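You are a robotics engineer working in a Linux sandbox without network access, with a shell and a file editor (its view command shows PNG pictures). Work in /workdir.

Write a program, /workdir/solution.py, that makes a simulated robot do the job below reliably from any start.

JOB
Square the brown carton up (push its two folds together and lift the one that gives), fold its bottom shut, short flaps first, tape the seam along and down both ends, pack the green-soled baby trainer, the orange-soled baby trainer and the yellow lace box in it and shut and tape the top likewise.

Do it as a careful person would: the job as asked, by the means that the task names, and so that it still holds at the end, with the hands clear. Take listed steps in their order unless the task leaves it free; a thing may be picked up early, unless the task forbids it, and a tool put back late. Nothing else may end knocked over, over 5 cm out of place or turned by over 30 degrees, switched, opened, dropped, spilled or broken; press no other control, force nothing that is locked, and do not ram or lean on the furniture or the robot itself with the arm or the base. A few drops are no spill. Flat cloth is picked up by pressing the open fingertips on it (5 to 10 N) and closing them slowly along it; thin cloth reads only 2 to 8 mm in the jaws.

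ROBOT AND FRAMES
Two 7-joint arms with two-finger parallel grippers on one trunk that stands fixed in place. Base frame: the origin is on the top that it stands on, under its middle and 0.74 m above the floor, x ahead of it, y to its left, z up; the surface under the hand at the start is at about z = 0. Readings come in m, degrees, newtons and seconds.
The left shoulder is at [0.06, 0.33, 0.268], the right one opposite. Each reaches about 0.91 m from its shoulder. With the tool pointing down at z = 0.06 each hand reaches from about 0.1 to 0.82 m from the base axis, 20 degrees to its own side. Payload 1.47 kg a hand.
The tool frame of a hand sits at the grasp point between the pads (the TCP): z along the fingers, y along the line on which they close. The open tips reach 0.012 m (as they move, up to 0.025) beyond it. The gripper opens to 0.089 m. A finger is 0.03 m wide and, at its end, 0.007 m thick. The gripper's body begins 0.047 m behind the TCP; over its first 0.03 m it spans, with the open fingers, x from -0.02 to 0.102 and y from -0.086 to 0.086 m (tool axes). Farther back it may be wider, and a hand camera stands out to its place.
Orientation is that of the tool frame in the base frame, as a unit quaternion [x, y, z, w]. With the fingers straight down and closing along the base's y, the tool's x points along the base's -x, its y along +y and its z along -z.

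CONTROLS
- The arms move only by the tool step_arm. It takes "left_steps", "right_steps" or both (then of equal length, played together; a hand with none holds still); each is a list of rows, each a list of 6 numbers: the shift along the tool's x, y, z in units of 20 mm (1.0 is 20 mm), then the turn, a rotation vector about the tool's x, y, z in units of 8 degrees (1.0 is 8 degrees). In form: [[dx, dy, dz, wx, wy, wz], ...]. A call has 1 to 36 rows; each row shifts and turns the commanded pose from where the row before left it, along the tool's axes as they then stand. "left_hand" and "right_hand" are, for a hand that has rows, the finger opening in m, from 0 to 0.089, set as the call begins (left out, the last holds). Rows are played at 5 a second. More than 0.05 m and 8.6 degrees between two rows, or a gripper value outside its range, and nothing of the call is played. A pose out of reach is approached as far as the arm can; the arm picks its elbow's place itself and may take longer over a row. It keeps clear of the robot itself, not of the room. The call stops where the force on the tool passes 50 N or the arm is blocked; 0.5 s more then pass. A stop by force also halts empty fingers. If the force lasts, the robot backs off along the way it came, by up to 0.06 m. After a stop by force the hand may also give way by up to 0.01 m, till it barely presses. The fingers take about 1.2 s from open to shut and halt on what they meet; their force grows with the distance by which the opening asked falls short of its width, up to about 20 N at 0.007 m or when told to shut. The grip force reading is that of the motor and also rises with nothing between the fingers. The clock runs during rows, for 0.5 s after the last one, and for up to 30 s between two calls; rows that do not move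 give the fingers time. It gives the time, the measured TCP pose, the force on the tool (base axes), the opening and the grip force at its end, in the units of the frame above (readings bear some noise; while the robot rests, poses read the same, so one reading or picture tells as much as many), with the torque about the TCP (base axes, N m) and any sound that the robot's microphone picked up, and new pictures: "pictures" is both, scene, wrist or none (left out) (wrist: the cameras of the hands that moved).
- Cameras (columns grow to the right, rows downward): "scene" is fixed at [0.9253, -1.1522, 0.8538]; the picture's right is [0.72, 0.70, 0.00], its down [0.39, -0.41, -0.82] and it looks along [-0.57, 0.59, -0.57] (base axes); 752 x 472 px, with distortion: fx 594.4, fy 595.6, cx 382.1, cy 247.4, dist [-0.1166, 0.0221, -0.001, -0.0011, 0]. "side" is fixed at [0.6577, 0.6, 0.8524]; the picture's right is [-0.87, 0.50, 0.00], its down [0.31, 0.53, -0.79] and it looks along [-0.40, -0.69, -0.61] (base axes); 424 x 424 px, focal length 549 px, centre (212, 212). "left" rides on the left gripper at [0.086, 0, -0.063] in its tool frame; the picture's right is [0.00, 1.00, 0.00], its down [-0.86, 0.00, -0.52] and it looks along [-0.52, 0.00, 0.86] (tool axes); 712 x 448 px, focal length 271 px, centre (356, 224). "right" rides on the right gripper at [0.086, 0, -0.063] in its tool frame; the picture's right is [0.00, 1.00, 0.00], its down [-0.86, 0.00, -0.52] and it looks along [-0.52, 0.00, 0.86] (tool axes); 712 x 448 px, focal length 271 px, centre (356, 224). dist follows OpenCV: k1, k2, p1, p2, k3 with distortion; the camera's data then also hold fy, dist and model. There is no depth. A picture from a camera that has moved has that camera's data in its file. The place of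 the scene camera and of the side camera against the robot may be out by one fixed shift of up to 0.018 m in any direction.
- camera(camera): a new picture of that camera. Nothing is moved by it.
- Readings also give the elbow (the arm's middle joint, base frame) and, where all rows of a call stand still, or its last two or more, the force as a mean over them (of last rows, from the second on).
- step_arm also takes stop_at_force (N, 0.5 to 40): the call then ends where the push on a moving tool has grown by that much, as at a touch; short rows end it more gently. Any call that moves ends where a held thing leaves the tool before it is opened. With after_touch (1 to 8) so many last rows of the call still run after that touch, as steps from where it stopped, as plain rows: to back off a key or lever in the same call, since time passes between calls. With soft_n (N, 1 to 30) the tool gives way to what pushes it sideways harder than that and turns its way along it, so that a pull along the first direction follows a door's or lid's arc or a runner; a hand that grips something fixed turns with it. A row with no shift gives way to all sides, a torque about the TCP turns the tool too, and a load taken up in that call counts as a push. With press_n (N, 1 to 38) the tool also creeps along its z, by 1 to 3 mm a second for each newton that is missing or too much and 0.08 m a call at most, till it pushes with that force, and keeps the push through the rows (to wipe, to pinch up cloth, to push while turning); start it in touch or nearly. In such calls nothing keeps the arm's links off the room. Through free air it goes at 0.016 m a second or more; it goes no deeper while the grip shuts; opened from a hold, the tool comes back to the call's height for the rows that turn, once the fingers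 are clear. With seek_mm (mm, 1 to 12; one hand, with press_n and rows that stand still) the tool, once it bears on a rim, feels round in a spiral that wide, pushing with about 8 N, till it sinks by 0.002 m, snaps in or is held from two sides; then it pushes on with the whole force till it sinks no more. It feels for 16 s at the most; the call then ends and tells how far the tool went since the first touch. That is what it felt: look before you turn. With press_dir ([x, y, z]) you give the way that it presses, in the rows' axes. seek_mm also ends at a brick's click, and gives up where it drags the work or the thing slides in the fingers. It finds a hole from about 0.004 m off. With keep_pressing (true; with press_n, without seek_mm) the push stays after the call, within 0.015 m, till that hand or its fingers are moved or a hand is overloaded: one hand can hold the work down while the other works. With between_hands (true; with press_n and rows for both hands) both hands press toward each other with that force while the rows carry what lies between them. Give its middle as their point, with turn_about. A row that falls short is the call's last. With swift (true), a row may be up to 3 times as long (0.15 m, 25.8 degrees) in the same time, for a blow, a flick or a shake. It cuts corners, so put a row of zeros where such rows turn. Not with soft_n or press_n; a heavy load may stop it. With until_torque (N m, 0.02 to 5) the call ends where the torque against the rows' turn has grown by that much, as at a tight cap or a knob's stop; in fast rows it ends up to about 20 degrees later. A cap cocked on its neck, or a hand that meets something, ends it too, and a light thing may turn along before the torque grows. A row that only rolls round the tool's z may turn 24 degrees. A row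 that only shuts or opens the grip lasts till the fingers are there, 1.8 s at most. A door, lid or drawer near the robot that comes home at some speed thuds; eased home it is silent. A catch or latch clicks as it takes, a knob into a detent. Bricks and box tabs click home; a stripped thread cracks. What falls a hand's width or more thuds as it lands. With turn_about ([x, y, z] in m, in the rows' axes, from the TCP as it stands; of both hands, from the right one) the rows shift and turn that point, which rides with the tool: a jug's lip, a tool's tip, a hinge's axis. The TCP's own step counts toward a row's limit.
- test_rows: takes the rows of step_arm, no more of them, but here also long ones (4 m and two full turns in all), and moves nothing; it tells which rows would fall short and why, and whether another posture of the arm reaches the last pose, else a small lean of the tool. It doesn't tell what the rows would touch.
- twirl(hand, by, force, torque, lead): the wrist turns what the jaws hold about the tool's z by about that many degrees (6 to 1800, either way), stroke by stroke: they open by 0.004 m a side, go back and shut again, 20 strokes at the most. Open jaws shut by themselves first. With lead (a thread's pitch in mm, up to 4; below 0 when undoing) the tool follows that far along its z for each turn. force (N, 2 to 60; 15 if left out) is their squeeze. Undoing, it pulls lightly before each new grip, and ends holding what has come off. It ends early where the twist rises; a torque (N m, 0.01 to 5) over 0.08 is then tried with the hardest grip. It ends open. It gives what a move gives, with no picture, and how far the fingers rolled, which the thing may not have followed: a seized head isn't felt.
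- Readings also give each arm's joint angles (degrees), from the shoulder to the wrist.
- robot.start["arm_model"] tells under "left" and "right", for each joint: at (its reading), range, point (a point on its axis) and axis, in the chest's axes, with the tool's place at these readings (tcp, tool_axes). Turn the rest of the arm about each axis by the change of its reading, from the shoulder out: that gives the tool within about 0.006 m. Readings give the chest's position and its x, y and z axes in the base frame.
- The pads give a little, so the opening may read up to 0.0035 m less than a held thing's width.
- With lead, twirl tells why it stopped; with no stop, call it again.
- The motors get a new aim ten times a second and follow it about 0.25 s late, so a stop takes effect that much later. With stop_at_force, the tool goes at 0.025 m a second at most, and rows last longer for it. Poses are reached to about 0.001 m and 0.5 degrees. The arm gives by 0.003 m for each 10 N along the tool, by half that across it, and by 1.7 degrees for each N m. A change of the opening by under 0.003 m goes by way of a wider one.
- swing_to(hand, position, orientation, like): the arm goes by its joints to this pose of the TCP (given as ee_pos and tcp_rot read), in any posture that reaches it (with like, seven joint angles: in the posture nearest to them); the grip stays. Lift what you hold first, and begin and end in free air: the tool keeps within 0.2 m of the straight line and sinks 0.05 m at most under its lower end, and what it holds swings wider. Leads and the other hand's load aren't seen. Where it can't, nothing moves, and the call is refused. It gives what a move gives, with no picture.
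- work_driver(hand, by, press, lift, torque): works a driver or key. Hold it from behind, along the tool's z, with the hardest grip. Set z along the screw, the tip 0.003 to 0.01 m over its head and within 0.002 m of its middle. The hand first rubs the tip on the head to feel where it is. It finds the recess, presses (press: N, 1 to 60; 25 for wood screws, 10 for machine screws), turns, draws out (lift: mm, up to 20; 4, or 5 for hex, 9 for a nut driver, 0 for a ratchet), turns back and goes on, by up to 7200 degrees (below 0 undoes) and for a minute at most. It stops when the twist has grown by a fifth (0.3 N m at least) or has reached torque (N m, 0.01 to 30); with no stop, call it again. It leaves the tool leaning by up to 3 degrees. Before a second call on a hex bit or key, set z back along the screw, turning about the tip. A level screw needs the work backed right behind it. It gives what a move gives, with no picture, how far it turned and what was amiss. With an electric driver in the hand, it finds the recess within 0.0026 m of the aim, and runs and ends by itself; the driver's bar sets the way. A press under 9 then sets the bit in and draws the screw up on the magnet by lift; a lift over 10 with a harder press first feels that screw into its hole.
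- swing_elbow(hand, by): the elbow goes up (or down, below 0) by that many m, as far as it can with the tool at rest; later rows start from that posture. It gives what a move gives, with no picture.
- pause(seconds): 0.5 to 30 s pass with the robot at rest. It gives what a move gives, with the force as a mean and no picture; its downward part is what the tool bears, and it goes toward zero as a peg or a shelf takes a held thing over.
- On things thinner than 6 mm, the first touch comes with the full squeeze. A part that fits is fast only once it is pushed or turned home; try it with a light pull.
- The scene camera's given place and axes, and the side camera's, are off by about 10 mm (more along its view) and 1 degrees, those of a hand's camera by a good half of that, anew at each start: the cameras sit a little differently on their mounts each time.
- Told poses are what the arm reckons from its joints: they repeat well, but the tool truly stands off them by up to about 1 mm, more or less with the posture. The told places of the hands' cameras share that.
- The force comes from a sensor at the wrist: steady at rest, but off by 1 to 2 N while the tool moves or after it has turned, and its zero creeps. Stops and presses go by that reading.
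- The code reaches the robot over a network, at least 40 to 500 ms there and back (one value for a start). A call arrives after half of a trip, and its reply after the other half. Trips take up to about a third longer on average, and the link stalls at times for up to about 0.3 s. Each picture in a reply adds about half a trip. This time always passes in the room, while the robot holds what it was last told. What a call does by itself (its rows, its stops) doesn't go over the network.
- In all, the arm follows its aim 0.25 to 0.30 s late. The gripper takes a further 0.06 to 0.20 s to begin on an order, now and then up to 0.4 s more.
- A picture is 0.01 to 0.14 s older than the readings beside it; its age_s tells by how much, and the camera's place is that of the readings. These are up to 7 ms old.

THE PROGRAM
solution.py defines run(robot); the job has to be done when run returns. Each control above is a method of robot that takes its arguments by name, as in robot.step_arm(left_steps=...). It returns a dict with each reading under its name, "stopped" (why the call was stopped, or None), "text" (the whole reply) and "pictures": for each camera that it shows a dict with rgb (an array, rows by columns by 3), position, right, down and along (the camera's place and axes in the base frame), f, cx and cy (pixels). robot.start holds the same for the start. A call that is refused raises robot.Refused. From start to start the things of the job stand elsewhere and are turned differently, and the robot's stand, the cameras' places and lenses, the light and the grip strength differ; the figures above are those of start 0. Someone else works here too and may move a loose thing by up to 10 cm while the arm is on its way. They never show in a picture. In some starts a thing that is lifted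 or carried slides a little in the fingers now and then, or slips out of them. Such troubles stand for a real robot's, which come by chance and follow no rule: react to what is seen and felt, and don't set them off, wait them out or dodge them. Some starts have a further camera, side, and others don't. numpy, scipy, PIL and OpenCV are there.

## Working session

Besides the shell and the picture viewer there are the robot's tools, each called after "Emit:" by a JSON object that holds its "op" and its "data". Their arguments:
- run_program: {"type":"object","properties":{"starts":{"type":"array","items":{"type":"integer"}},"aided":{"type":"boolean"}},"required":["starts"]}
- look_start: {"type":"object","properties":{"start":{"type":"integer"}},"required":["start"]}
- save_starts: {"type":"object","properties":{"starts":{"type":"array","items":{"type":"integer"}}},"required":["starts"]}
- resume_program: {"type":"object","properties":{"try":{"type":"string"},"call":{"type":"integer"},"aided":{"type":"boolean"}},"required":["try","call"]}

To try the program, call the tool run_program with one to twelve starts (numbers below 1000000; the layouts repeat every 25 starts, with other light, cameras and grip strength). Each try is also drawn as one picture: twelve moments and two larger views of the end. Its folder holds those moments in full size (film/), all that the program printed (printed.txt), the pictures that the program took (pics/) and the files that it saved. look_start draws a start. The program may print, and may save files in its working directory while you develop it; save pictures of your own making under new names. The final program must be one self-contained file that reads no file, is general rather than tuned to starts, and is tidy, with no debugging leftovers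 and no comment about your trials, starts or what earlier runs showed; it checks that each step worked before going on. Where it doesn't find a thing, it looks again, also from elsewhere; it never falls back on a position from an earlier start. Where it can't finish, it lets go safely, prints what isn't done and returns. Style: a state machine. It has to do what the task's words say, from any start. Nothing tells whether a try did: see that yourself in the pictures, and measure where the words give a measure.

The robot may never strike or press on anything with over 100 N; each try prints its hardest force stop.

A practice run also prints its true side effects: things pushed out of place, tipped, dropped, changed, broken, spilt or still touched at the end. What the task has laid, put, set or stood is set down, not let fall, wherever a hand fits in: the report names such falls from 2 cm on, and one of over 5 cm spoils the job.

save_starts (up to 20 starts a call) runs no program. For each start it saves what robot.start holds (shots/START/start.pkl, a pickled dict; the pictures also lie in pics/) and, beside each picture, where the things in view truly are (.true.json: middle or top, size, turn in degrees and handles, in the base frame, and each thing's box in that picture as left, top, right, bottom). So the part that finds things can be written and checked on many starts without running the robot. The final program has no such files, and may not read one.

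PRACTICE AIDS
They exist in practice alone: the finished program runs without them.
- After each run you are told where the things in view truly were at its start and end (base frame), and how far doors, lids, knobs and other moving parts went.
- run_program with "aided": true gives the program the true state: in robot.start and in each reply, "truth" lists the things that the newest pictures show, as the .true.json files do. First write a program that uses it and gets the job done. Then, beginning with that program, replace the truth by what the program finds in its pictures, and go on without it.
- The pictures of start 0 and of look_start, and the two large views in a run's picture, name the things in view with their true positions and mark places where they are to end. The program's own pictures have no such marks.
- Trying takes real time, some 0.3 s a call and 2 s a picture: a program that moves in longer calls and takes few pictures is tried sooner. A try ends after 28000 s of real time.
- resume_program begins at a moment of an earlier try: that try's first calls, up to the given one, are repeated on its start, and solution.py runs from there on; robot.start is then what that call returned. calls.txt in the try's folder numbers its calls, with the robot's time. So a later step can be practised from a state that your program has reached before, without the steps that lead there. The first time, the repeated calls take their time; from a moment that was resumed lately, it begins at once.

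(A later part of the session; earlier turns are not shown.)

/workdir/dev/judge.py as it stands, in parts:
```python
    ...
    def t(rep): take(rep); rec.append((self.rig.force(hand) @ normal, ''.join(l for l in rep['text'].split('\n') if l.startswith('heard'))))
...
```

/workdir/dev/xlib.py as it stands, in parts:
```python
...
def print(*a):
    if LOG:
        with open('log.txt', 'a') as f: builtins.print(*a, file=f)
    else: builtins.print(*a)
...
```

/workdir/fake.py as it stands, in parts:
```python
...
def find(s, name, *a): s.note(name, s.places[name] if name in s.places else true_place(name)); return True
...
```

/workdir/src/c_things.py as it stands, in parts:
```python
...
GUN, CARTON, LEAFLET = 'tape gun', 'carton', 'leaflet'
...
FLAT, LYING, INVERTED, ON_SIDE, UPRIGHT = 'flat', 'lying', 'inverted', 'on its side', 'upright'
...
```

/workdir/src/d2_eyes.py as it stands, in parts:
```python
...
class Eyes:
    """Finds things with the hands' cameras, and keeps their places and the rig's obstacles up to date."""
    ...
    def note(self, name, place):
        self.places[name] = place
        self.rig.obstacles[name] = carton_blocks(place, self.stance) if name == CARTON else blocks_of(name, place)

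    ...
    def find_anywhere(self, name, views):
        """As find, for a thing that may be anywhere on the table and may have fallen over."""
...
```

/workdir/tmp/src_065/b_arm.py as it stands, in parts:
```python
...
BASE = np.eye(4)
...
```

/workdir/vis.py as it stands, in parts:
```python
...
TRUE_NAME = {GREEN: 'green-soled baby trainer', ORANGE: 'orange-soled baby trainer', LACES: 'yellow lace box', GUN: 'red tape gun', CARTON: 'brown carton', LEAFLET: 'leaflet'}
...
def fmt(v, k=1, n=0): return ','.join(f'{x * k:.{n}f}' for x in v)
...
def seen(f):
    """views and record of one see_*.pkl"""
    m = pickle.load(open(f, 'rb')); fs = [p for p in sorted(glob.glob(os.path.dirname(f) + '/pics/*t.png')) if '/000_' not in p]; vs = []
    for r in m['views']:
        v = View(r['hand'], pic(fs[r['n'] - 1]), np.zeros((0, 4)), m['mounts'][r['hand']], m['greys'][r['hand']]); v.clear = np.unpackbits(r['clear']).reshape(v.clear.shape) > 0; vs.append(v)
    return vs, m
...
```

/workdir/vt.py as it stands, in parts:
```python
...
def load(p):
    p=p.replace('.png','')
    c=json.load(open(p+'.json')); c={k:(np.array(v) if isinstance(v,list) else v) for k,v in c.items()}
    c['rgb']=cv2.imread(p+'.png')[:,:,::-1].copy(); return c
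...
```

```bash
cd /workdir && cat fake.py dev/hook.py; cat tmp/all.py par vis.py; cat tmp/fa.py
```

```text
# offline kinematic run: from fake import *; job = recall('041','tape') or fresh(start)
import glob, json, pickle, sys, time, os
for f in sorted(glob.glob('/workdir/src/*.py')) + ['/workdir/dev/hook.py', '/workdir/dev/judge.py']: exec(compile(open(f).read(), f, 'exec'))
print = builtins.print
def log(*a):
    if LOUD or str(a[0]).startswith(('    plan', 'EXC')): print(*a)
SEEN = set()
def once(k, t):
    if k not in SEEN: SEEN.add(k); print(t)
USUAL = dict(square_up=13, fold_long_flaps=13, hold_flaps=1, pin_short_flaps=9.5, fold_last_flap=10, tip_over=7.5)
_tell = tell
def tell(rig, ways, touching, c, tr, tag=''):
    if c > USUAL.get(tag, 4 if tag else 0): _tell(rig, ways, touching, c, tr, tag)
LOUD = False; VERBOSE = 0; Job.step = _step
def truths(s):
    o = {}
    for f in glob.glob(f'/workdir/shots/{s}/pics/*.true.json'):
        for t in json.load(open(f))['things']: o[t['name']] = t
    return o
class Fake:
    class Refused(Exception): pass
    def __init__(s, reply):
        s.start = dict(reply); s.rep = dict(reply); s.arms = {h: Arm(SIDE[h]) for h in HANDS}; s.cmd = {h: s.arms[h].tool(reply[h + '_joint angles']) for h in HANDS}; s.rep.pop('truth', None); s.swings = 0
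    def set(s, h, q):
        T = s.arms[h].tool(q); s.rep.update({h + '_joint angles': q, h + '_ee_pos': T[:3, 3], h + '_tcp_rot': Rotation.from_matrix(T[:3, :3]).as_quat(), 'stopped': None, 'text': ''})
    def test_rows(s, **a): return dict(text='')
    def camera(s, **a): return dict(s.rep)
    def swing_to(s, hand, like, **a): s.set(hand, np.array(like)); s.cmd[hand] = s.arms[hand].tool(like); s.swings += 1; return dict(s.rep)
    def step_arm(s, **a):
        Qs = {}
        for h in HANDS:
            if h + '_steps' not in a: continue
            path = []
            for r in a[h + '_steps']: s.cmd[h] = s.cmd[h] @ shift(np.array(r[:3]) * .02) @ turn(r[3:], 8); path.append(s.cmd[h])
            Q, miss = s.arms[h].follow(np.array(s.rep[h + '_joint angles'], float), path); Qs[h] = Q[0]; s.set(h, Q[0, -1])
            if h + '_hand' in a:
                names = [f.name for f in traceback.extract_stack()]
                s.rep[h + '_width'] = a[h + '_hand'] or (0.022 if 'take_gun' in names else 0.042 if 'grasp' in names else 0)
        for h, Q in Qs.items():
            o, r = (d.min() for d in JOB.rig.clearance(h, Q, [CARTON, GUN, *GOODS] + [LEAFLET] * ('leaflet' in JOB.state))); m = ball_gap(*JOB.rig.balls(h, Q), *JOB.rig.balls(OTHER[h], Qs.get(OTHER[h], np.array(s.rep[OTHER[h] + '_joint angles'])))).min(); lim = s.arms[h].spare_travel(Q).min()
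            if o < .042 or r < .006 or m < .018 or lim < 7:
                f = [f for f in traceback.extract_stack() if 'e_job' in f.filename or 'eyes' in f.filename][-1]; once((f.name, h), f'   !! {f.name}:{f.lineno} {h[0]} own {o*1e3:.0f} room {r*1e3:.0f} mut {m*1e3:.0f} lim {lim:.0f} q {fmt(Q[-1])}')
        if 'touch' in [f.name for f in traceback.extract_stack()]: s.rep['stopped'] = 'as was asked'
        return dict(s.rep)
def force(self, hand):
    f = traceback.extract_stack()[-2]
    return np.zeros(3) if f.line.startswith(('slack =', 'unloaded')) else np.array([0, (35 if f.name == 'square_up' else 9) * SIDE[hand], 30])
Rig.force = force
def roll_on(self, way, normal, *a): self.rig.sounds.append('snap'); self.rig.follow({RIGHT: [shift(normal * .012) @ way[0], *way, shift(normal * .012) @ way[-1]]}); return 12
Job.roll_on = roll_on
def told(name):
    f = getattr(Job, name)
    def g(s, *a):
        if name == 'grasp': print(a[0][0] + a[1][0].upper() + f"p{Arm(1).pitch(Arm(1).postures(shift(.35,.3,0) @ a[2])[:1])[0]:.0f}" + f"l{np.degrees(np.arcsin(a[2][2, 1])):.0f}DRAG" * (len(a) > 3), end='')
        else: print(f">{fmt(a[0][:2, 3], 100)},{yaw_of(a[0]):.0f}", end=' ')
        return f(s, *a)
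    setattr(Job, name, g)
told('grasp'); told('leave_at')
def recall(run, state, k=0):
    global JOB
    m = pickle.load(open(sorted(glob.glob(f'/workdir/runs/{run}*/mem_*_{state}.pkl'))[k], 'rb')); fake = Fake(m['reply'])
    JOB = job = Job(Spy(fake)); vars(job).update(m['job']); vars(job.eyes).update(m['eyes']); vars(job.rig).update(m['rig']); SPY.truth = m['truth']; fake.cmd = dict(job.rig.aim)
    job.rig.obstacles.update({n: [Block(f, *np.c_[-h, h]) for f, h in g] for n, g in m['obstacles'].items()})
    return job
def fresh(start):
    global JOB
    r = pickle.load(open(f'/workdir/shots/{start}/start.pkl', 'rb')); r.pop('pictures'); JOB = job = Job(Spy(Fake(r))); SPY.truth = ALL[start % 25]; return job
ALL = pickle.load(open('/workdir/tmp/all_truth.pkl', 'rb')) if os.path.exists('/workdir/tmp/all_truth.pkl') else None
class NoView:
    def __init__(s, hand): s.hand = hand
    def adjust(s, *a): pass
Eyes.view = lambda s, hand: NoView(hand); Eyes.survey = _survey; Eyes.seam_taped = lambda s: s.carton() is not None; Eyes.confirm = lambda s, *a, **k: (s.expect(*a, **k), s.carton()); Eyes.find_anywhere = _any; Eyes.in_carton = lambda s, n: s.rig.ready_alone(LEFT, [s.places[CARTON] @ OVER_OPEN_TOP]) or True; Eyes.lies_still = lambda *a: True; Eyes.in_hand = lambda s, n, h, hold: hold
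def find(s, name, *a): s.note(name, s.places[name] if name in s.places else true_place(name)); return True
Eyes.find = find
match_features = table_grey = lambda *a: None; calibrate = lambda *a: dict.fromkeys(HANDS, BASE)
def find_leaflet(*a): T = JOB.eyes.places.get(LEAFLET, true_place(LEAFLET)); return T if T[0, 3] > .2 else None
def share_of(views, colour, P):
    t = SPY.truth['notebook']; N = on_table(*t['centre'][:2], t['yaw']); B = t['centre'][0] < 0; W = apply(inv(on_table(*t['centre'][:2], 180 * B)), P)
    return 1. * ((Block(N, (-.078, .078), (-.105, .105), (-1, 1)).distance(P) > 0.005) & ((W[..., 1] < 0.125) | (P[..., 1] < .38) & (not B)) & (W[..., 0] > -.58) & (norm(W[..., :2] - (0, -.93), axis=-1) > .05))
def go(job, until='done'):
    while job.state not in (until, 'done'):
        t = time.time(); n = SPY.r.swings; st = job.state
        try: job.state = job.step()
        except Trouble as e: print('EXC', st, e, [(f.name, f.lineno) for f in traceback.extract_tb(e.__traceback__)[2:]]); return False
        if LOUD or time.time() - t > 40: print('==', st, f'{time.time() - t:.1f}s', SPY.r.swings - n, 'swings')
    return True
def show(rig, ways, touching=(CARTON,), tag=''):
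    c, tr = _plan(rig, ways, touching); tell(rig, ways, touching, c, tr, tag); return tr

_route = Rig.route
def route(s, h, g, a=0):
    t = time.time(); r = _route(s, h, g, a); e = np.array([s.joints(h), g]); t = time.time() - t
    if r is None and t > .5 or t > 5: once((id(s), JOB.state), ' '.join(map(str, ('    route', h[0], 'none' if r is None else len(r), f'{t:.0f}s', fmt(e[0]), '>', fmt(e[1]), fmt(np.array([*s.clearance(h, e), s.spacing(h, e)]).ravel(), 1000), len(s.load[h])))))
    return r
Rig.route = route

def plot(job):
    e = job.eyes; im = cv2.resize(np.uint8(e.bare_map[::-1, ::-1] * 100 + 155), None, fx=5, fy=5, interpolation=0)[..., None].repeat(3, 2)
    for n, g in [*job.rig.obstacles.items(), ('bench', BENCH)]:
        for b in g * (n != 'fence'):
            P = apply(b.frame, corners(np.c_[-b.half, b.half])); u = np.int32(np.c_[.45 - P[:, 1], .55 - P[:, 0]] * 500)
            cv2.polylines(im, [cv2.convexHull(u)], True, dict(g=(0, 160, 0), o=(0, 120, 255), b=(255, 150, 150), t=(0, 0, 255)).get(n[0], (0, 0, 0)))
    for y in (.33, -.33): cv2.circle(im, (int((.45 - y) * 500), 245), 32, (0, 0, 0))
    return im


# ======== dev only
import builtins, pickle, base64, time, traceback, json
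np.set_printoptions(precision=3, suppress=True, linewidth=220)
def log(*a):
    with open('log.txt', 'a') as f: builtins.print(*a, file=f)
def fmt(v, k=1, n=0): return ','.join(f'{x * k:.{n}f}' for x in v)
class Spy:
    def __init__(s, robot):
        s.r = robot; s.start = robot.start; s.Refused = robot.Refused; s.truth = {}; s.fresh = {}; s.t = robot.start['time']; s.n = 0; s.note(robot.start)
        global SPY; SPY = s
    def note(s, rep):
        s.t = rep.get('time', s.t)
        if rep.get('truth'):
            s.fresh = {t['name']: t for t in rep['truth']}; s.truth.update(s.fresh)
    def brief(s):
        o = [f"{''.join(w[0] for w in n.split()[2:])}={t['now']:.0f}" for n, t in s.fresh.items() if 'now' in t and abs(t['now']) > 2.5 and n not in ('brown carton right wall', 'brown carton back wall')]
        c = s.fresh.get('brown carton')
        return ' '.join(sorted(o)) + (f" C {fmt(c['centre'], 1000)} y{c['yaw']:.0f} t{c['tilt']}" if c else '')
    def __getattr__(s, name):
        def call(**a):
            try: rep = getattr(s.r, name)(**a)
            except s.Refused as e:
                log(f'  {s.t:.0f} REFUSED {name} {e}')
                if name == 'swing_to':
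                    h = a['hand']; Q = np.linspace(JOB.rig.joints(h), a['like'], 5); c = (*JOB.rig.clearance(h, Q), JOB.rig.spacing(h, Q))
                    log('     ', h, fmt(Q[0]), '->', fmt(Q[-1]), 'own', fmt(c[0], 1000), 'room', fmt(c[1], 1000), 'mut', fmt(c[2], 1000), 'z', fmt(JOB.rig.arms[h].frames(Q)[1][:, 7, 2], 1000))
                raise
            s.note(rep); s.n += 1
            if name == 'test_rows' and 'short' in rep['text']: log(f'  {s.n} TEST', rep['text'][:300])
            if name in ('step_arm', 'swing_to'):
                hs = [a['hand']] if name == 'swing_to' else [h for h in HANDS if h + '_steps' in a]
                odd = [l[:260] for l in rep['text'].split('\n') if 'heard' in l or 'reach' in l] + (['touch' if 'as was asked' in rep['stopped'] else rep['stopped'][:130]] if rep['stopped'] else [])
                if name == 'swing_to':
                    off = np.abs(np.array(rep[hs[0] + '_joint angles']) - a['like']).max()
                    if off > 12: odd.append(f'off {fmt(a["like"])} got {fmt(rep[hs[0] + "_joint angles"])} from {fmt(JOB.rig.joints(hs[0]))}')
                if odd or (VERBOSE and name == 'step_arm'):
                    log(f'  {s.n}', name[:2], *[f"{h[0]} {fmt(rep[h + '_ee_pos'], 1000)} F {fmt(rep[h + '_ft_force'])} w{rep[h + '_width'] * 1000:.0f} |" for h in hs], s.brief() if VERBOSE > 1 else '', *odd)
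            return rep
        return call
_plan = Rig.plan
def tell(rig, ways, touching, c, tr, tag=''):
    log(f'    plan {tag} {c:.1f}', *([] if tr is None else [f"mut {ball_gap(*rig.balls(LEFT, tr[LEFT]), *rig.balls(RIGHT, tr[RIGHT])).min() * 1000:.0f}"] + [f"| {h[0]} {fmt(tr[h][0])} o/r {fmt([d.min() for d in rig.clearance(h, tr[h], touching)], 1000)} lim {rig.arms[h].spare_travel(tr[h]).min():.0f}" for h in ways]))
def plan(self, ways, touching=(), *a, **k):
    c, tr = _plan(self, ways, touching, *a, **k); st = traceback.extract_stack()
    if c > PLAN_LIMIT * len(ways) and st[-2].name == 'ready': tell(self, ways, touching, c, tr, st[-3 - (st[-3].name == 'ready_alone')].name)
    return c, tr
Rig.plan = plan; PLAN_LIMIT = 3
VERBOSE = 1
MEMORY = None; STOP_AT = None; MAX_STEPS = 60
_step = Job.step
def step(self):
    global MAX_STEPS
    MAX_STEPS -= 1
    mem = dict(job={k: v for k, v in vars(self).items() if k not in ('rig', 'eyes')}, eyes={k: v for k, v in vars(self.eyes).items() if k not in ('rig', 'views')},
               rig={k: getattr(self.rig, k) for k in ('aim', 'load')}, obstacles={n: [(b.frame, b.half) for b in g] for n, g in self.rig.obstacles.items() if n not in ('mast', 'fence')}, truth=SPY.truth, n=SPY.n, reply={k: v for k, v in self.rig.reply.items() if k != 'pictures'})
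    pickle.dump(mem, open(f'mem_{SPY.n:04d}_{self.state}.pkl', 'wb'))
    log(f'== {self.state} t={SPY.t:.0f} call {SPY.n}')
    if self.state == STOP_AT or MAX_STEPS < 0: return 'done'
    try: return _step(self)
    except Trouble as e: log('EXC', [f.name for f in traceback.extract_tb(e.__traceback__)[2:]], e); raise
Job.step = step
def run(robot):
    global JOB
    JOB = job = Job(Spy(robot))
    if MEMORY:
        import zlib
        m = pickle.loads(zlib.decompress(base64.b64decode(MEMORY))); vars(job).update(m['job']); vars(job.eyes).update(m['eyes']); vars(job.rig).update(m['rig']); SPY.truth = {**m['truth'], **SPY.truth}; SPY.n = m.get('n', 0)
        job.rig.obstacles.update({n: [Block(f, *np.c_[-h, h]) for f, h in g] for n, g in m['obstacles'].items()})
    try: main(job)
    except Exception as e: log('EXC', repr(e), [(f.name, f.line[:60]) for f in traceback.extract_tb(e.__traceback__)[5:]])
def main(job):
    job.state = START_AT or job.state; job.run()
START_AT = None
exec(open('fake.py').read())
P=int(os.environ['P']); UNTIL=os.environ.get('UNTIL','square_up'); S=eval(os.environ.get('S','[s for s in range(25) if s not in (0,17)]'))
for s in S[P::2]:
    t=time.time(); job=fresh(s); print('#',s,end=' ',flush=True); ok=go(job,UNTIL)
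    if ok and UNTIL=='square_up':
        job.eyes.expect(UPRIGHT,(0,0),STANDING_SPOT); job.state='pack'; ok=go(job,'fold_short_flaps')
    print('ok' if ok else 'FAIL',f'{time.time()-t:.0f}s {SPY.r.swings}',flush=True,end=' ')
#!/bin/bash
cd /workdir; export OMP_NUM_THREADS=1 OPENBLAS_NUM_THREADS=1; for p in 0 1; do cat "$@" | P=$p timeout ${T:-550} python3 -u - > tmp/o$p 2>&1 & done; wait; cat tmp/o0 tmp/o1
# offline vision helpers: from vis import *
import glob, json, pickle, sys, time, os, builtins
for f in sorted(glob.glob('/workdir/src/*.py')): exec(compile(open(f).read(), f, 'exec'))
np.set_printoptions(precision=3, suppress=True, linewidth=200)
TRUE_NAME = {GREEN: 'green-soled baby trainer', ORANGE: 'orange-soled baby trainer', LACES: 'yellow lace box', GUN: 'red tape gun', CARTON: 'brown carton', LEAFLET: 'leaflet'}
def pic(p):
    c = {k: (np.array(v) if isinstance(v, list) else v) for k, v in json.load(open(p[:-4] + '.json')).items()}
    c['rgb'] = cv2.imread(p)[:, :, ::-1].copy(); return c
def truths(s):
    o = {}
    for f in glob.glob(f'/workdir/shots/{s % 25}/pics/*.true.json'):
        for t in json.load(open(f))['things']: o[t['name']] = t
    return o
def tplace(tr, name):
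    t = tr[TRUE_NAME.get(name, name)]; T = on_table(*t['centre'][:2], t['yaw'])
    return T @ turn(Z, 90) if name in (GREEN, ORANGE, CARTON) else T @ turn(Z, 90) @ shift(-0.0965, 0, 0) if name == LEAFLET else T
def pproj(c, P):
    d = np.asarray(P) - c['position']; z = np.maximum(d @ c['along'], 1e-3); return np.stack([c['cx'] + c['f'] * (d @ c['right']) / z, c['cy'] + c['f'] * (d @ c['down']) / z], -1) - .5
def fmt(v, k=1, n=0): return ','.join(f'{x * k:.{n}f}' for x in v)
def tile(ims, cols, out='/workdir/tmp/m.png', scale=1):
    ims = [cv2.resize(i, None, fx=scale, fy=scale, interpolation=cv2.INTER_AREA if scale < 1 else cv2.INTER_CUBIC) for i in ims]
    ims += [ims[0] * 0] * (-len(ims) % cols); cv2.imwrite(out, np.vstack([np.hstack(ims[i:i + cols]) for i in range(0, len(ims), cols)])[:, :, ::-1])
def ortho(c, T, xr, yr, res):
    x, y = np.meshgrid(np.arange(*xr, res), np.arange(yr[1], yr[0], -res)); uv = pproj(c, apply(T, np.stack([x, y, 0 * x], -1))).astype(np.float32)
    return cv2.remap(c['rgb'], uv[..., 0], uv[..., 1], cv2.INTER_CUBIC)
HC = shift(0.086, 0, -0.063) @ turn(Y, -31.16) @ turn(Z, 90)
def view(p, mounts=None, grey=None, width=OPEN):
    c = pic(p); h = LEFT if 'left' in p else RIGHT; T = shift(c['position']); T[:3, :3] = np.column_stack([c[a] for a in ('right', 'down', 'along')])
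    fb = finger_balls(width); balls = np.vstack([np.c_[apply(T @ inv(HC), fb[:, :3]), fb[:, 3]]] + [np.array(chain(0, r, (x, y, .03), (x, y, z)))[:, 1:] for x, y, z, r in ((.06, .33, .3, .055), (.06, -.33, .3, .055), (0, 0, .7, .018))])
    return View(h, c, balls, mounts[h] if mounts else BASE, np.full(3, 160.) if grey is None else grey[h])
def grey_of(views):
    px = np.vstack([cv2.blur(v.rgb, (5, 5))[v.clear][::7] for v in views]).astype(float) + 1; g = np.full(3, 160.)
    for lim in (1.4, 1.12, 1.08): r = px / g; g = np.median(px[(r.max(1) < lim * r.min(1)) & (r.min(1) > 0.55)], 0)
    return g
def err(T, R): E = inv(R) @ T; return f'{fmt(E[:2, 3], 1000, 1)} {yaw_of(E):.1f}'
def draw(v, parts, colour):
    im = v.rgb.copy(); im[~v.clear] //= 2; e = v.edge_distance(colour); im[np.abs(e) < .5] = (0, 0, 255)
    for u in v.pixels(v.outline(parts) @ np.vstack(parts)): cv2.circle(im, tuple(int(round(k)) for k in u), 1, (0, 255, 255), -1)
    return im
def survey_of(s):
    vs=[view(f) for f in sorted(glob.glob(f'/workdir/runs/034_start{s}/pics/*t.png'))]; pairs=match_features(vs); M=calibrate(pairs); G={h:grey_of([v for v in vs if v.hand==h]) for h in HANDS}
    for v in vs: v.adjust(M[v.hand],G[v.hand])
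    return vs, json.load(open(f'/workdir/runs/034_start{s}/truth.json')), pairs, M, G
def calib(run):
    fs=[f for f in sorted(glob.glob(f'/workdir/runs/{run}/pics/*t.png'))][:10]; vs=[view(f) for f in fs]; pairs=match_features(vs); M=calibrate(pairs); G={h:table_grey([v for v in vs if v.hand==h]) for h in HANDS}
    for v in vs: v.adjust(M[v.hand],G[v.hand])
    return vs,pairs,M,G
def seen(f):
    """views and record of one see_*.pkl"""
    m = pickle.load(open(f, 'rb')); fs = [p for p in sorted(glob.glob(os.path.dirname(f) + '/pics/*t.png')) if '/000_' not in p]; vs = []
    for r in m['views']:
        v = View(r['hand'], pic(fs[r['n'] - 1]), np.zeros((0, 4)), m['mounts'][r['hand']], m['greys'][r['hand']]); v.clear = np.unpackbits(r['clear']).reshape(v.clear.shape) > 0; vs.append(v)
    return vs, m
def crop(im, v, T, w=300, h=220):
    u = v.pixels(T[:3, 3] + .03 * Z); return cv2.getRectSubPix(im, (w, h), (float(u[0]), float(u[1])))
from vis import *
P=int(os.environ['P']); up=[]; seenk=collections.Counter()
for f in sorted(glob.glob('runs/065*/see_*_[gol][ra][eac]*.pkl')+glob.glob('runs/060_start8/see_*_orang.pkl'))[P::2]:
    m=pickle.load(open(f,'rb')); n=m['name']; t=m['truth'][TRUE_NAME[n]]; fallen=t['tilt']>30; key=(f[:17],n,fallen,len(m['views'])>1); seenk[key]+=1
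    if seenk[key]>1 or (not fallen and len(m['views'])==1 and n==LACES): continue
    vs,m=seen(f)
    if m['stance']!=FLAT:
        for v in vs: v.screens=carton_blocks(m['places'][CARTON],m['stance'])
    rs={r:(search(vs,L.marks,m['area'],m['yaws'])[1],*locate(vs,L,m['area'],ALL_YAWS if fallen else m['yaws'])) for r in (0,*FALLEN[n]) for L in [LOOKS[(n,r) if r else n]]}
    b=max(rs,key=lambda r:rs[r][1]); T=rs[b][2]; e=(T[:2,3]-t['centre'][:2])*1e3 if T is not None else [99,99]
    if fallen: print(f[5:25],len(vs),*[f'{r}:s{v[0]:.2f}q{v[1]:.2f}' for r,v in rs.items()],'e',fmt(apply(turn(Z,-yaw_of(T)),(*e,0))[:2]) if T is not None else '', f"{wrap(yaw_of(T)-t['yaw']-90,180):.0f}" if T is not None else '')
    else: up.append((n==LACES,len(vs)>1,rs[0][1],max(v[1] for r,v in rs.items() if r),norm(e)))
up=np.array(up)
for k in ((0,0),(0,1),(1,1)):
    u=up[(up[:,:2]==k).all(1)]
    if len(u): print(k,len(u),'q',np.sort(u[:,2])[:3],'margin',np.sort(u[:,2]-u[:,3])[:3],'e',np.sort(u[:,4])[-2:])
```

```bash
cd /workdir && cat > tmp/fb.py <<'EOF'
from vis import *
P=int(os.environ['P']); out=collections.defaultdict(list); seenk=collections.Counter()
class R: obstacles={}
for f in sorted(glob.glob('runs/065*/see_*.pkl'))[P::2]:
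    m=pickle.load(open(f,'rb'))
    if 'area' not in m: continue
    n=m['name']; t=m['truth'][TRUE_NAME[n]]; key=(f[:17],n,m['stance'] if n==CARTON else t['tilt']>30,len(m['views'])>2); seenk[key]+=1
    if seenk[key]>1 and len(m['views'])<3: continue
    vs,m=seen(f); e=Eyes(R()); e.stance,e.flaps=m['stance'],m['flaps']
    for k,T in m['places'].items(): e.note(k,T)
    q=e.find_anywhere(n,vs) if len(vs)>2 else e.find(n,vs,m['area'],m['yaws'])
    T=e.places.get(n,BASE)
    d=norm(T[:2,3]-t['centre'][:2])*1e3 if n!=CARTON or m['stance']==FLAT else 0
    out[n].append((q,d))
    if q<.55 or d>8 or n in e.rolls: print(f[5:],len(vs),m['stance'],f'q{q:.2f} d{d:.0f}',e.rolls.get(n),t['tilt'],fmt(t['centre'],1000))
for n,v in out.items(): print(n,len(v),np.percentile(v,[5,50,95],axis=0).T.round(2).tolist())
EOF
T=560 ./par tmp/fb.py | cut -c1-170
```

```text
065_start18/see_0031_green.pkl 1 flat q0.75 d9 None 0 204,160,29
065_start21/see_0530_orang.pkl 10 upright q0.76 d1 -109 110 325,218,19
065_start21/see_0543_orang.pkl 15 upright q0.78 d1 -109 110 325,218,19
065_start21/see_0596_orang.pkl 10 upright q0.85 d1 -109 110 325,218,19
065_start21/see_0609_orang.pkl 15 upright q0.83 d1 -109 110 325,218,19
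065_start21/see_0662_orang.pkl 10 upright q0.83 d1 -109 110 325,218,19
065_start21/see_0675_orang.pkl 15 upright q0.83 d1 -109 110 325,218,19
065_start23/see_0455_orang.pkl 10 upright q0.68 d1 109 106 383,145,20
065_start23/see_0468_orang.pkl 15 upright q0.71 d1 109 106 383,145,20
065_start23/see_0478_orang.pkl 1 upright q0.00 d10 None 106 383,145,20
065_start23/see_0542_orang.pkl 10 upright q0.71 d1 109 106 383,145,20
065_start23/see_0555_orang.pkl 15 upright q0.72 d2 109 106 383,145,20
065_start23/see_0608_orang.pkl 10 upright q0.72 d2 109 106 383,145,20
065_start23/see_0621_orang.pkl 15 upright q0.75 d1 109 106 383,145,20
065_start23/see_0696_orang.pkl 10 upright q0.69 d1 109 106 383,145,20
065_start23/see_0709_orang.pkl 15 upright q0.72 d1 109 106 383,145,20
065_start24/see_0336_carto.pkl 2 on its side q0.54 d0 None 90 128,-27,122
065_start4/see_0031_green.pkl 1 flat q0.67 d11 None 0 187,161,29
065_start8/see_0376_carto.pkl 2 on its side q0.51 d0 None 90 217,-30,122
065_start8/see_0533_green.pkl 1 upright q0.00 d3 None 110 345,224,19
065_start8/see_0553_green.pkl 10 upright q0.84 d3 -109 110 345,224,19
065_start8/see_0615_green.pkl 10 upright q0.84 d3 -109 110 345,224,19
065_start8/see_0732_carto.pkl 10 upright q0.00 d0 None 77 299,404,334
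065_start8/see_0745_carto.pkl 15 upright q0.00 d0 None 78 300,404,333
065_start8/see_0778_carto.pkl 15 upright q0.00 d0 None 78 301,405,333
065_start8/see_0844_carto.pkl 15 upright q0.00 d0 None 79 302,406,331
065_start8/see_0864_tape.pkl 10 upright q0.00 d3 None 0 157,-577,29
065_start8/see_0877_tape.pkl 15 upright q0.53 d4 None 0 157,-577,29
carton 73 [[0.31, 0.89, 0.97], [0.0, 0.0, 4.76]]
lace box 21 [[0.96, 1.0, 1.0], [0.44, 1.24, 1.92]]
tape gun 35 [[0.56, 0.97, 0.99], [2.99, 5.42, 6.94]]
green-soled trainer 33 [[0.64, 0.83, 0.9], [0.63, 1.61, 5.98]]
orange-soled trainer 38 [[0.62, 0.78, 0.95], [0.48, 1.23, 4.16]]
065_start21/see_0563_orang.pkl 10 upright q0.84 d1 -109 110 325,218,19
065_start21/see_0576_orang.pkl 15 upright q0.83 d1 -109 110 325,218,19
065_start21/see_0629_orang.pkl 10 upright q0.84 d1 -109 110 325,218,19
065_start21/see_0642_orang.pkl 15 upright q0.82 d1 -109 110 325,218,19
065_start21/see_0695_orang.pkl 10 upright q0.83 d1 -109 110 325,218,19
065_start21/see_0708_orang.pkl 15 upright q0.81 d1 -109 110 325,218,19
065_start23/see_0498_orang.pkl 10 upright q0.71 d1 109 106 383,145,20
065_start23/see_0511_orang.pkl 15 upright q0.74 d1 109 106 383,145,20
065_start23/see_0522_orang.pkl 1 upright q0.51 d1 None 106 383,145,20
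065_start23/see_0575_orang.pkl 10 upright q0.70 d1 109 106 383,145,20
065_start23/see_0588_orang.pkl 15 upright q0.75 d1 109 106 383,145,20
065_start23/see_0652_orang.pkl 10 upright q0.69 d1 109 106 383,145,20
065_start23/see_0665_orang.pkl 15 upright q0.72 d1 109 106 383,145,20
065_start23/see_0729_orang.pkl 10 upright q0.73 d1 109 106 383,145,20
065_start23/see_0742_orang.pkl 15 upright q0.74 d1 109 106 383,145,20
065_start4/see_0049_green.pkl 1 flat q0.54 d5 None 0 320,372,29
065_start8/see_0523_green.pkl 10 upright q0.88 d2 -109 110 345,224,19
065_start8/see_0564_green.pkl 1 upright q0.00 d5 None 110 345,224,19
065_start8/see_0584_green.pkl 10 upright q0.84 d2 -109 110 345,224,19
065_start8/see_0646_green.pkl 10 upright q0.86 d2 -109 110 345,224,19
065_start8/see_0699_carto.pkl 10 upright q0.00 d0 None 77 287,404,336
065_start8/see_0712_carto.pkl 15 upright q0.00 d0 None 77 299,404,334
065_start8/see_0732_tape.pkl 10 upright q0.00 d7 None 0 157,-577,29
065_start8/see_0798_carto.pkl 10 upright q0.00 d0 None 79 302,405,332
065_start8/see_0811_carto.pkl 15 upright q0.00 d0 None 79 302,405,332
065_start8/see_0831_tape.pkl 10 upright q0.55 d3 None 0 157,-577,29
065_start8/see_0864_carto.pkl 10 upright q0.00 d0 None 80 302,406,332
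065_start8/see_0877_carto.pkl 15 upright q0.00 d0 None 80 303,406,331
green-soled trainer 32 [[0.55, 0.84, 0.9], [0.65, 1.53, 4.52]]
orange-soled trainer 36 [[0.62, 0.78, 0.94], [0.39, 0.94, 3.71]]
lace box 23 [[0.94, 1.0, 1.0], [0.59, 1.35, 2.33]]
carton 74 [[0.0, 0.9, 0.95], [0.0, 0.0, 5.05]]
tape gun 36 [[0.56, 0.97, 1.0], [3.12, 5.29, 6.58]]
```

```bash
cd /workdir && grep -n "take_gun" fake.py; sed -i "s/'take_gun' in names/'raise_gun' in names/" fake.py; S="[6,13]" UNTIL=done T=560 ./par tmp/all.py | sed 's/# /\n#/g' | cut -c1-200; ./mk judge t; cp -r src tmp/src_066
```

```text
38:                s.rep[h + '_width'] = a[h + '_hand'] or (0.022 if 'take_gun' in names else 0.042 if 'grasp' in names else 0)

#6 gLp30l-20DRAG>24,26,94 gLp30>31,37,180 oLp-30>31,29,0 lRp-15l0DRAG>11,18,-134 lRp-15>32,21,-180     plan between_hands 6.7 mut 177 | l 26,-50,17,157,21,61,120 o/r 71,49 lim 15 | r 82,-82,-35,161,-3
    plan raise_gun 4.6 mut 272 | r -65,-97,-101,168,-44,82,-80 o/r 75,21 lim 13
    plan between_hands 6.4 mut 177 | l 23,-42,12,151,21,65,115 o/r 91,55 lim 21 | r -0,-53,19,154,27,76,95 o/r 74,9 lim 17
    plan between_hands 7.2 mut 177 | l 25,-39,10,151,19,63,115 o/r 94,66 lim 22 | r 0,-49,18,154,27,73,95 o/r 77,7 lim 18
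lLp-8oLp-18gLp20    plan raise_gun 4.6 mut 272 | r -65,-97,-101,168,-44,82,-80 o/r 75,21 lim 13
ok 48s 151 
#13 oRp-15>31,33,0 gRp-0>31,25,180 lRp-30>32,17,-180     plan between_hands 6.7 mut 177 | l 26,-50,17,157,21,61,120 o/r 71,75 lim 15 | r 82,-82,-35,161,-38,85,160 o/r 68,52 lim 10
lLp-8oLp-18gLp20ok 20s 147 
```

Emit:
{"op": "run_program", "data": {"starts": [8,21,23,26,27,28,30,32,34,37,40,41], "aided": true}}

```text
start 8: the program ran to its end; ended at 1230 s after 655 calls; force stops 0; side effects: none; picture: runs/066_start8/film.png
truly, at the start (base frame, m): brown carton middle [0.126, -0.145, 0.002], turned -90.0 degrees; green-soled baby trainer middle [0.273, 0.218, 0.029], turned 112.0 degrees; brown carton inside top [0.086, -0.145, 0.079], turned -90.0 degrees; orange-soled baby trainer middle [0.141, 0.178, 0.029], turned 8.0 degrees; yellow lace box middle [0.048, 0.157, 0.013], turned -70.0 degrees; leaflet middle [0.485, -0.22, 0.133], turned -90.0 degrees; notebook middle [0.501, 0.245, 0.007], turned -10.0 degrees; brown carton back top flap middle [0.21, -0.295, 0.011], turned to 0.0 degrees (shut 90.0, open 0.0); brown carton front top flap middle [0.21, -0.145, 0.002], turned to 0.0 degrees (shut 90.0, open 0.0); brown carton left top flap middle [0.206, -0.11, 0.008], turned to 0.0 degrees (shut 90.0, open 0.0); brown carton back wall middle [0.126, -0.295, 0.011], turned to 178.0 degrees (shut 90.0, open 0.0); brown carton left wall middle [0.126, -0.11, 0.008], turned to 2.0 degrees (shut 90.0, open 0.0)
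truly, at the end (base frame, m): brown carton middle [0.348, -0.03, 0.047], turned -91.0 degrees; green-soled baby trainer middle [0.278, -0.062, 0.036], turned -179.0 degrees; brown carton inside top [0.271, -0.029, 0.008], turned -91.0 degrees; orange-soled baby trainer middle [0.222, -0.012, 0.035], turned -179.0 degrees; yellow lace box middle [0.326, 0.025, 0.02], turned 89.0 degrees; brown carton left top flap middle [0.273, 0.042, 0.089], turned to 90.0 degrees (shut 90.0, open 0.0); brown carton right top flap middle [0.269, -0.106, 0.089], turned to 90.0 degrees (shut 90.0, open 0.0); brown carton back top flap middle [0.232, -0.035, 0.093], turned to 90.3 degrees (shut 90.0, open 0.0); brown carton front top flap middle [0.31, -0.03, 0.093], turned to 90.3 degrees (shut 90.0, open 0.0); brown carton left wall middle [0.272, 0.08, 0.047], turned to 87.7 degrees (shut 90.0, open 0.0); brown carton right wall middle [0.269, -0.144, 0.047], turned to 87.7 degrees (shut 90.0, open 0.0); brown carton back wall middle [0.194, -0.034, 0.047], turned to 92.3 degrees (shut 90.0, open 0.0); leaflet middle [0.485, -0.22, 0.133], turned -90.0 degrees; brown carton left bottom flap middle [0.273, 0.042, 0.005], turned to 89.7 degrees (shut 90.0, open 0.0); brown carton back bottom flap middle [0.232, -0.035, 0.002], turned to 90.0 degrees (shut 90.0, open 0.0); brown carton front bottom flap middle [0.31, -0.03, 0.002], turned to 90.0 degrees (shut 90.0, open 0.0)
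truly, parts that move: brown carton back top flap turns from 90 (shut) to 0 (open) degrees: 0 at the start, -0.2 to 90.3 on the way, 90.3 at the end; brown carton front top flap turns from 90 (shut) to 0 (open) degrees: 0 at the start, -1.8 to 90.8 on the way, 90.3 at the end; brown carton left top flap turns from 90 (shut) to 0 (open) degrees: 0 at the start, 0 to 107.5 on the way, 90 at the end; brown carton back wall turns from 90 (shut) to 0 (open) degrees: 178 at the start, 45 to 178 on the way, 92.3 at the end; brown carton left wall turns from 90 (shut) to 0 (open) degrees: 2 at the start, 2 to 135 on the way, 87.7 at the end; brown carton back bottom flap turns from 90 (shut) to 0 (open) degrees: 0 at the start, 0 to 90.3 on the way, 90 at the end; brown carton left bottom flap turns from 90 (shut) to 0 (open) degrees: 0 at the start, 0 to 152.4 on the way, 89.7 at the end; brown carton front bottom flap turns from 90 (shut) to 0 (open) degrees: 0 at the start, 0 to 90.3 on the way, 90 at the end

start 21: the program ran to its end; ended at 1233 s after 657 calls; force stops 0; side effects: none; picture: runs/066_start21/film.png
truly, at the start (base frame, m): brown carton middle [0.126, -0.095, 0.002], turned -90.0 degrees; green-soled baby trainer middle [0.184, 0.246, 0.029], turned 25.0 degrees; brown carton inside top [0.086, -0.095, 0.079], turned -90.0 degrees; orange-soled baby trainer middle [0.236, 0.103, 0.029], turned 112.0 degrees; yellow lace box middle [0.063, 0.218, 0.013], turned 109.0 degrees; leaflet middle [0.485, -0.17, 0.133], turned -90.0 degrees; notebook middle [0.501, 0.295, 0.007], turned -10.0 degrees; brown carton left top flap middle [0.206, -0.06, 0.008], turned to 0.0 degrees (shut 90.0, open 0.0); brown carton front top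 flap middle [0.21, -0.095, 0.002], turned to 0.0 degrees (shut 90.0, open 0.0); brown carton back top flap middle [0.21, -0.245, 0.011], turned to 0.0 degrees (shut 90.0, open 0.0); brown carton left wall middle [0.126, -0.06, 0.008], turned to 2.0 degrees (shut 90.0, open 0.0); brown carton back wall middle [0.126, -0.245, 0.011], turned to 178.0 degrees (shut 90.0, open 0.0); brown carton left bottom flap middle [0.046, -0.06, 0.008], turned to 0.0 degrees (shut 90.0, open 0.0)
truly, at the end (base frame, m): brown carton middle [0.348, -0.03, 0.047], turned -91.0 degrees; green-soled baby trainer middle [0.278, -0.059, 0.036], turned -179.0 degrees; brown carton inside top [0.272, -0.029, 0.008], turned -91.0 degrees; orange-soled baby trainer middle [0.224, -0.007, 0.036], turned 178.0 degrees; yellow lace box middle [0.327, 0.029, 0.02], turned 89.0 degrees; brown carton left top flap middle [0.274, 0.041, 0.089], turned to 90.0 degrees (shut 90.0, open 0.0); brown carton right top flap middle [0.269, -0.106, 0.089], turned to 90.0 degrees (shut 90.0, open 0.0); brown carton back top flap middle [0.233, -0.035, 0.093], turned to 90.3 degrees (shut 90.0, open 0.0); brown carton front top flap middle [0.31, -0.03, 0.093], turned to 90.3 degrees (shut 90.0, open 0.0); brown carton left wall middle [0.273, 0.08, 0.047], turned to 87.7 degrees (shut 90.0, open 0.0); brown carton right wall middle [0.27, -0.144, 0.047], turned to 87.7 degrees (shut 90.0, open 0.0); brown carton back wall middle [0.195, -0.035, 0.047], turned to 92.3 degrees (shut 90.0, open 0.0); leaflet middle [0.485, -0.17, 0.133], turned -90.0 degrees; brown carton left bottom flap middle [0.274, 0.041, 0.005], turned to 89.7 degrees (shut 90.0, open 0.0); brown carton back bottom flap middle [0.233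, -0.035, 0.002], turned to 90.0 degrees (shut 90.0, open 0.0); brown carton front bottom flap middle [0.31, -0.03, 0.002], turned to 90.0 degrees (shut 90.0, open 0.0)
truly, parts that move: brown carton left top flap turns from 90 (shut) to 0 (open) degrees: 0 at the start, 0 to 107.2 on the way, 90 at the end; brown carton front top flap turns from 90 (shut) to 0 (open) degrees: 0 at the start, -1 to 90.8 on the way, 90.3 at the end; brown carton back top flap turns from 90 (shut) to 0 (open) degrees: 0 at the start, -0.1 to 90.3 on the way, 90.3 at the end; brown carton left wall turns from 90 (shut) to 0 (open) degrees: 2 at the start, 2 to 135 on the way, 87.7 at the end; brown carton back wall turns from 90 (shut) to 0 (open) degrees: 178 at the start, 45 to 178 on the way, 92.3 at the end; brown carton left bottom flap turns from 90 (shut) to 0 (open) degrees: 0 at the start, 0 to 150.4 on the way, 89.7 at the end; brown carton front bottom flap turns from 90 (shut) to 0 (open) degrees: 0 at the start, -0.8 to 90.3 on the way, 90 at the end; brown carton back bottom flap turns from 90 (shut) to 0 (open) degrees: 0 at the start, -0.7 to 90.3 on the way, 90 at the end

start 23: the program ran to its end; ended at 1516 s after 828 calls; force stops 0; side effects: none; picture: runs/066_start23/film.png
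truly, at the start (base frame, m): brown carton middle [0.126, -0.095, 0.002], turned -90.0 degrees; green-soled baby trainer middle [0.265, 0.221, 0.029], turned 146.0 degrees; brown carton inside top [0.086, -0.095, 0.079], turned -90.0 degrees; orange-soled baby trainer middle [0.225, 0.076, 0.029], turned 65.0 degrees; yellow lace box middle [0.001, 0.141, 0.013], turned 175.0 degrees; leaflet middle [0.485, -0.17, 0.133], turned -90.0 degrees; notebook middle [0.501, 0.295, 0.007], turned -10.0 degrees; brown carton back top flap middle [0.21, -0.245, 0.011], turned to 0.0 degrees (shut 90.0, open 0.0); brown carton front top flap middle [0.21, -0.095, 0.002], turned to 0.0 degrees (shut 90.0, open 0.0); brown carton left top flap middle [0.206, -0.06, 0.008], turned to 0.0 degrees (shut 90.0, open 0.0); brown carton back wall middle [0.126, -0.245, 0.011], turned to 178.0 degrees (shut 90.0, open 0.0); brown carton left wall middle [0.126, -0.06, 0.008], turned to 2.0 degrees (shut 90.0, open 0.0)
truly, at the end (base frame, m): brown carton middle [0.35, -0.032, 0.047], turned -89.0 degrees; green-soled baby trainer middle [0.282, -0.063, 0.036], turned -178.0 degrees; brown carton inside top [0.273, -0.033, 0.008], turned -89.0 degrees; orange-soled baby trainer middle [0.228, -0.013, 0.035], turned 175.0 degrees; yellow lace box middle [0.327, 0.028, 0.02], turned 91.0 degrees; brown carton right top flap middle [0.273, -0.11, 0.089], turned to 90.0 degrees (shut 90.0, open 0.0); brown carton left top flap middle [0.273, 0.038, 0.089], turned to 90.0 degrees (shut 90.0, open 0.0); brown carton back top flap middle [0.235, -0.039, 0.093], turned to 90.2 degrees (shut 90.0, open 0.0); brown carton front top flap middle [0.312, -0.032, 0.093], turned to 90.3 degrees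 (shut 90.0, open 0.0); brown carton right wall middle [0.275, -0.148, 0.047], turned to 87.8 degrees (shut 90.0, open 0.0); brown carton left wall middle [0.271, 0.076, 0.047], turned to 87.8 degrees (shut 90.0, open 0.0); brown carton back wall middle [0.197, -0.04, 0.047], turned to 92.2 degrees (shut 90.0, open 0.0); leaflet middle [0.485, -0.17, 0.133], turned -90.0 degrees; brown carton left bottom flap middle [0.273, 0.038, 0.005], turned to 89.7 degrees (shut 90.0, open 0.0); brown carton back bottom flap middle [0.235, -0.039, 0.002], turned to 90.0 degrees (shut 90.0, open 0.0); brown carton front bottom flap middle [0.312, -0.032, 0.002], turned to 90.0 degrees (shut 90.0, open 0.0)
truly, parts that move: brown carton back top flap turns from 90 (shut) to 0 (open) degrees: 0 at the start, -0.4 to 90.3 on the way, 90.2 at the end; brown carton front top flap turns from 90 (shut) to 0 (open) degrees: 0 at the start, -1.2 to 90.8 on the way, 90.3 at the end; brown carton left top flap turns from 90 (shut) to 0 (open) degrees: 0 at the start, -1.3 to 107.3 on the way, 90 at the end; brown carton back wall turns from 90 (shut) to 0 (open) degrees: 178 at the start, 45 to 178 on the way, 92.2 at the end; brown carton left wall turns from 90 (shut) to 0 (open) degrees: 2 at the start, 2 to 135 on the way, 87.8 at the end; brown carton back bottom flap turns from 90 (shut) to 0 (open) degrees: 0 at the start, 0 to 90.4 on the way, 90 at the end; brown carton left bottom flap turns from 90 (shut) to 0 (open) degrees: 0 at the start, 0 to 149 on the way, 89.7 at the end; brown carton front bottom flap turns from 90 (shut) to 0 (open) degrees: 0 at the start, 0 to 90.3 on the way, 90 at the end
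pack: the lace box is not where it was
pack: the lace box is not where it was
pack: the lace box does not go all the way down

start 26: the program ran to its end; ended at 1156 s after 649 calls; force stops 0; side effects: none; picture: runs/066_start26/film.png
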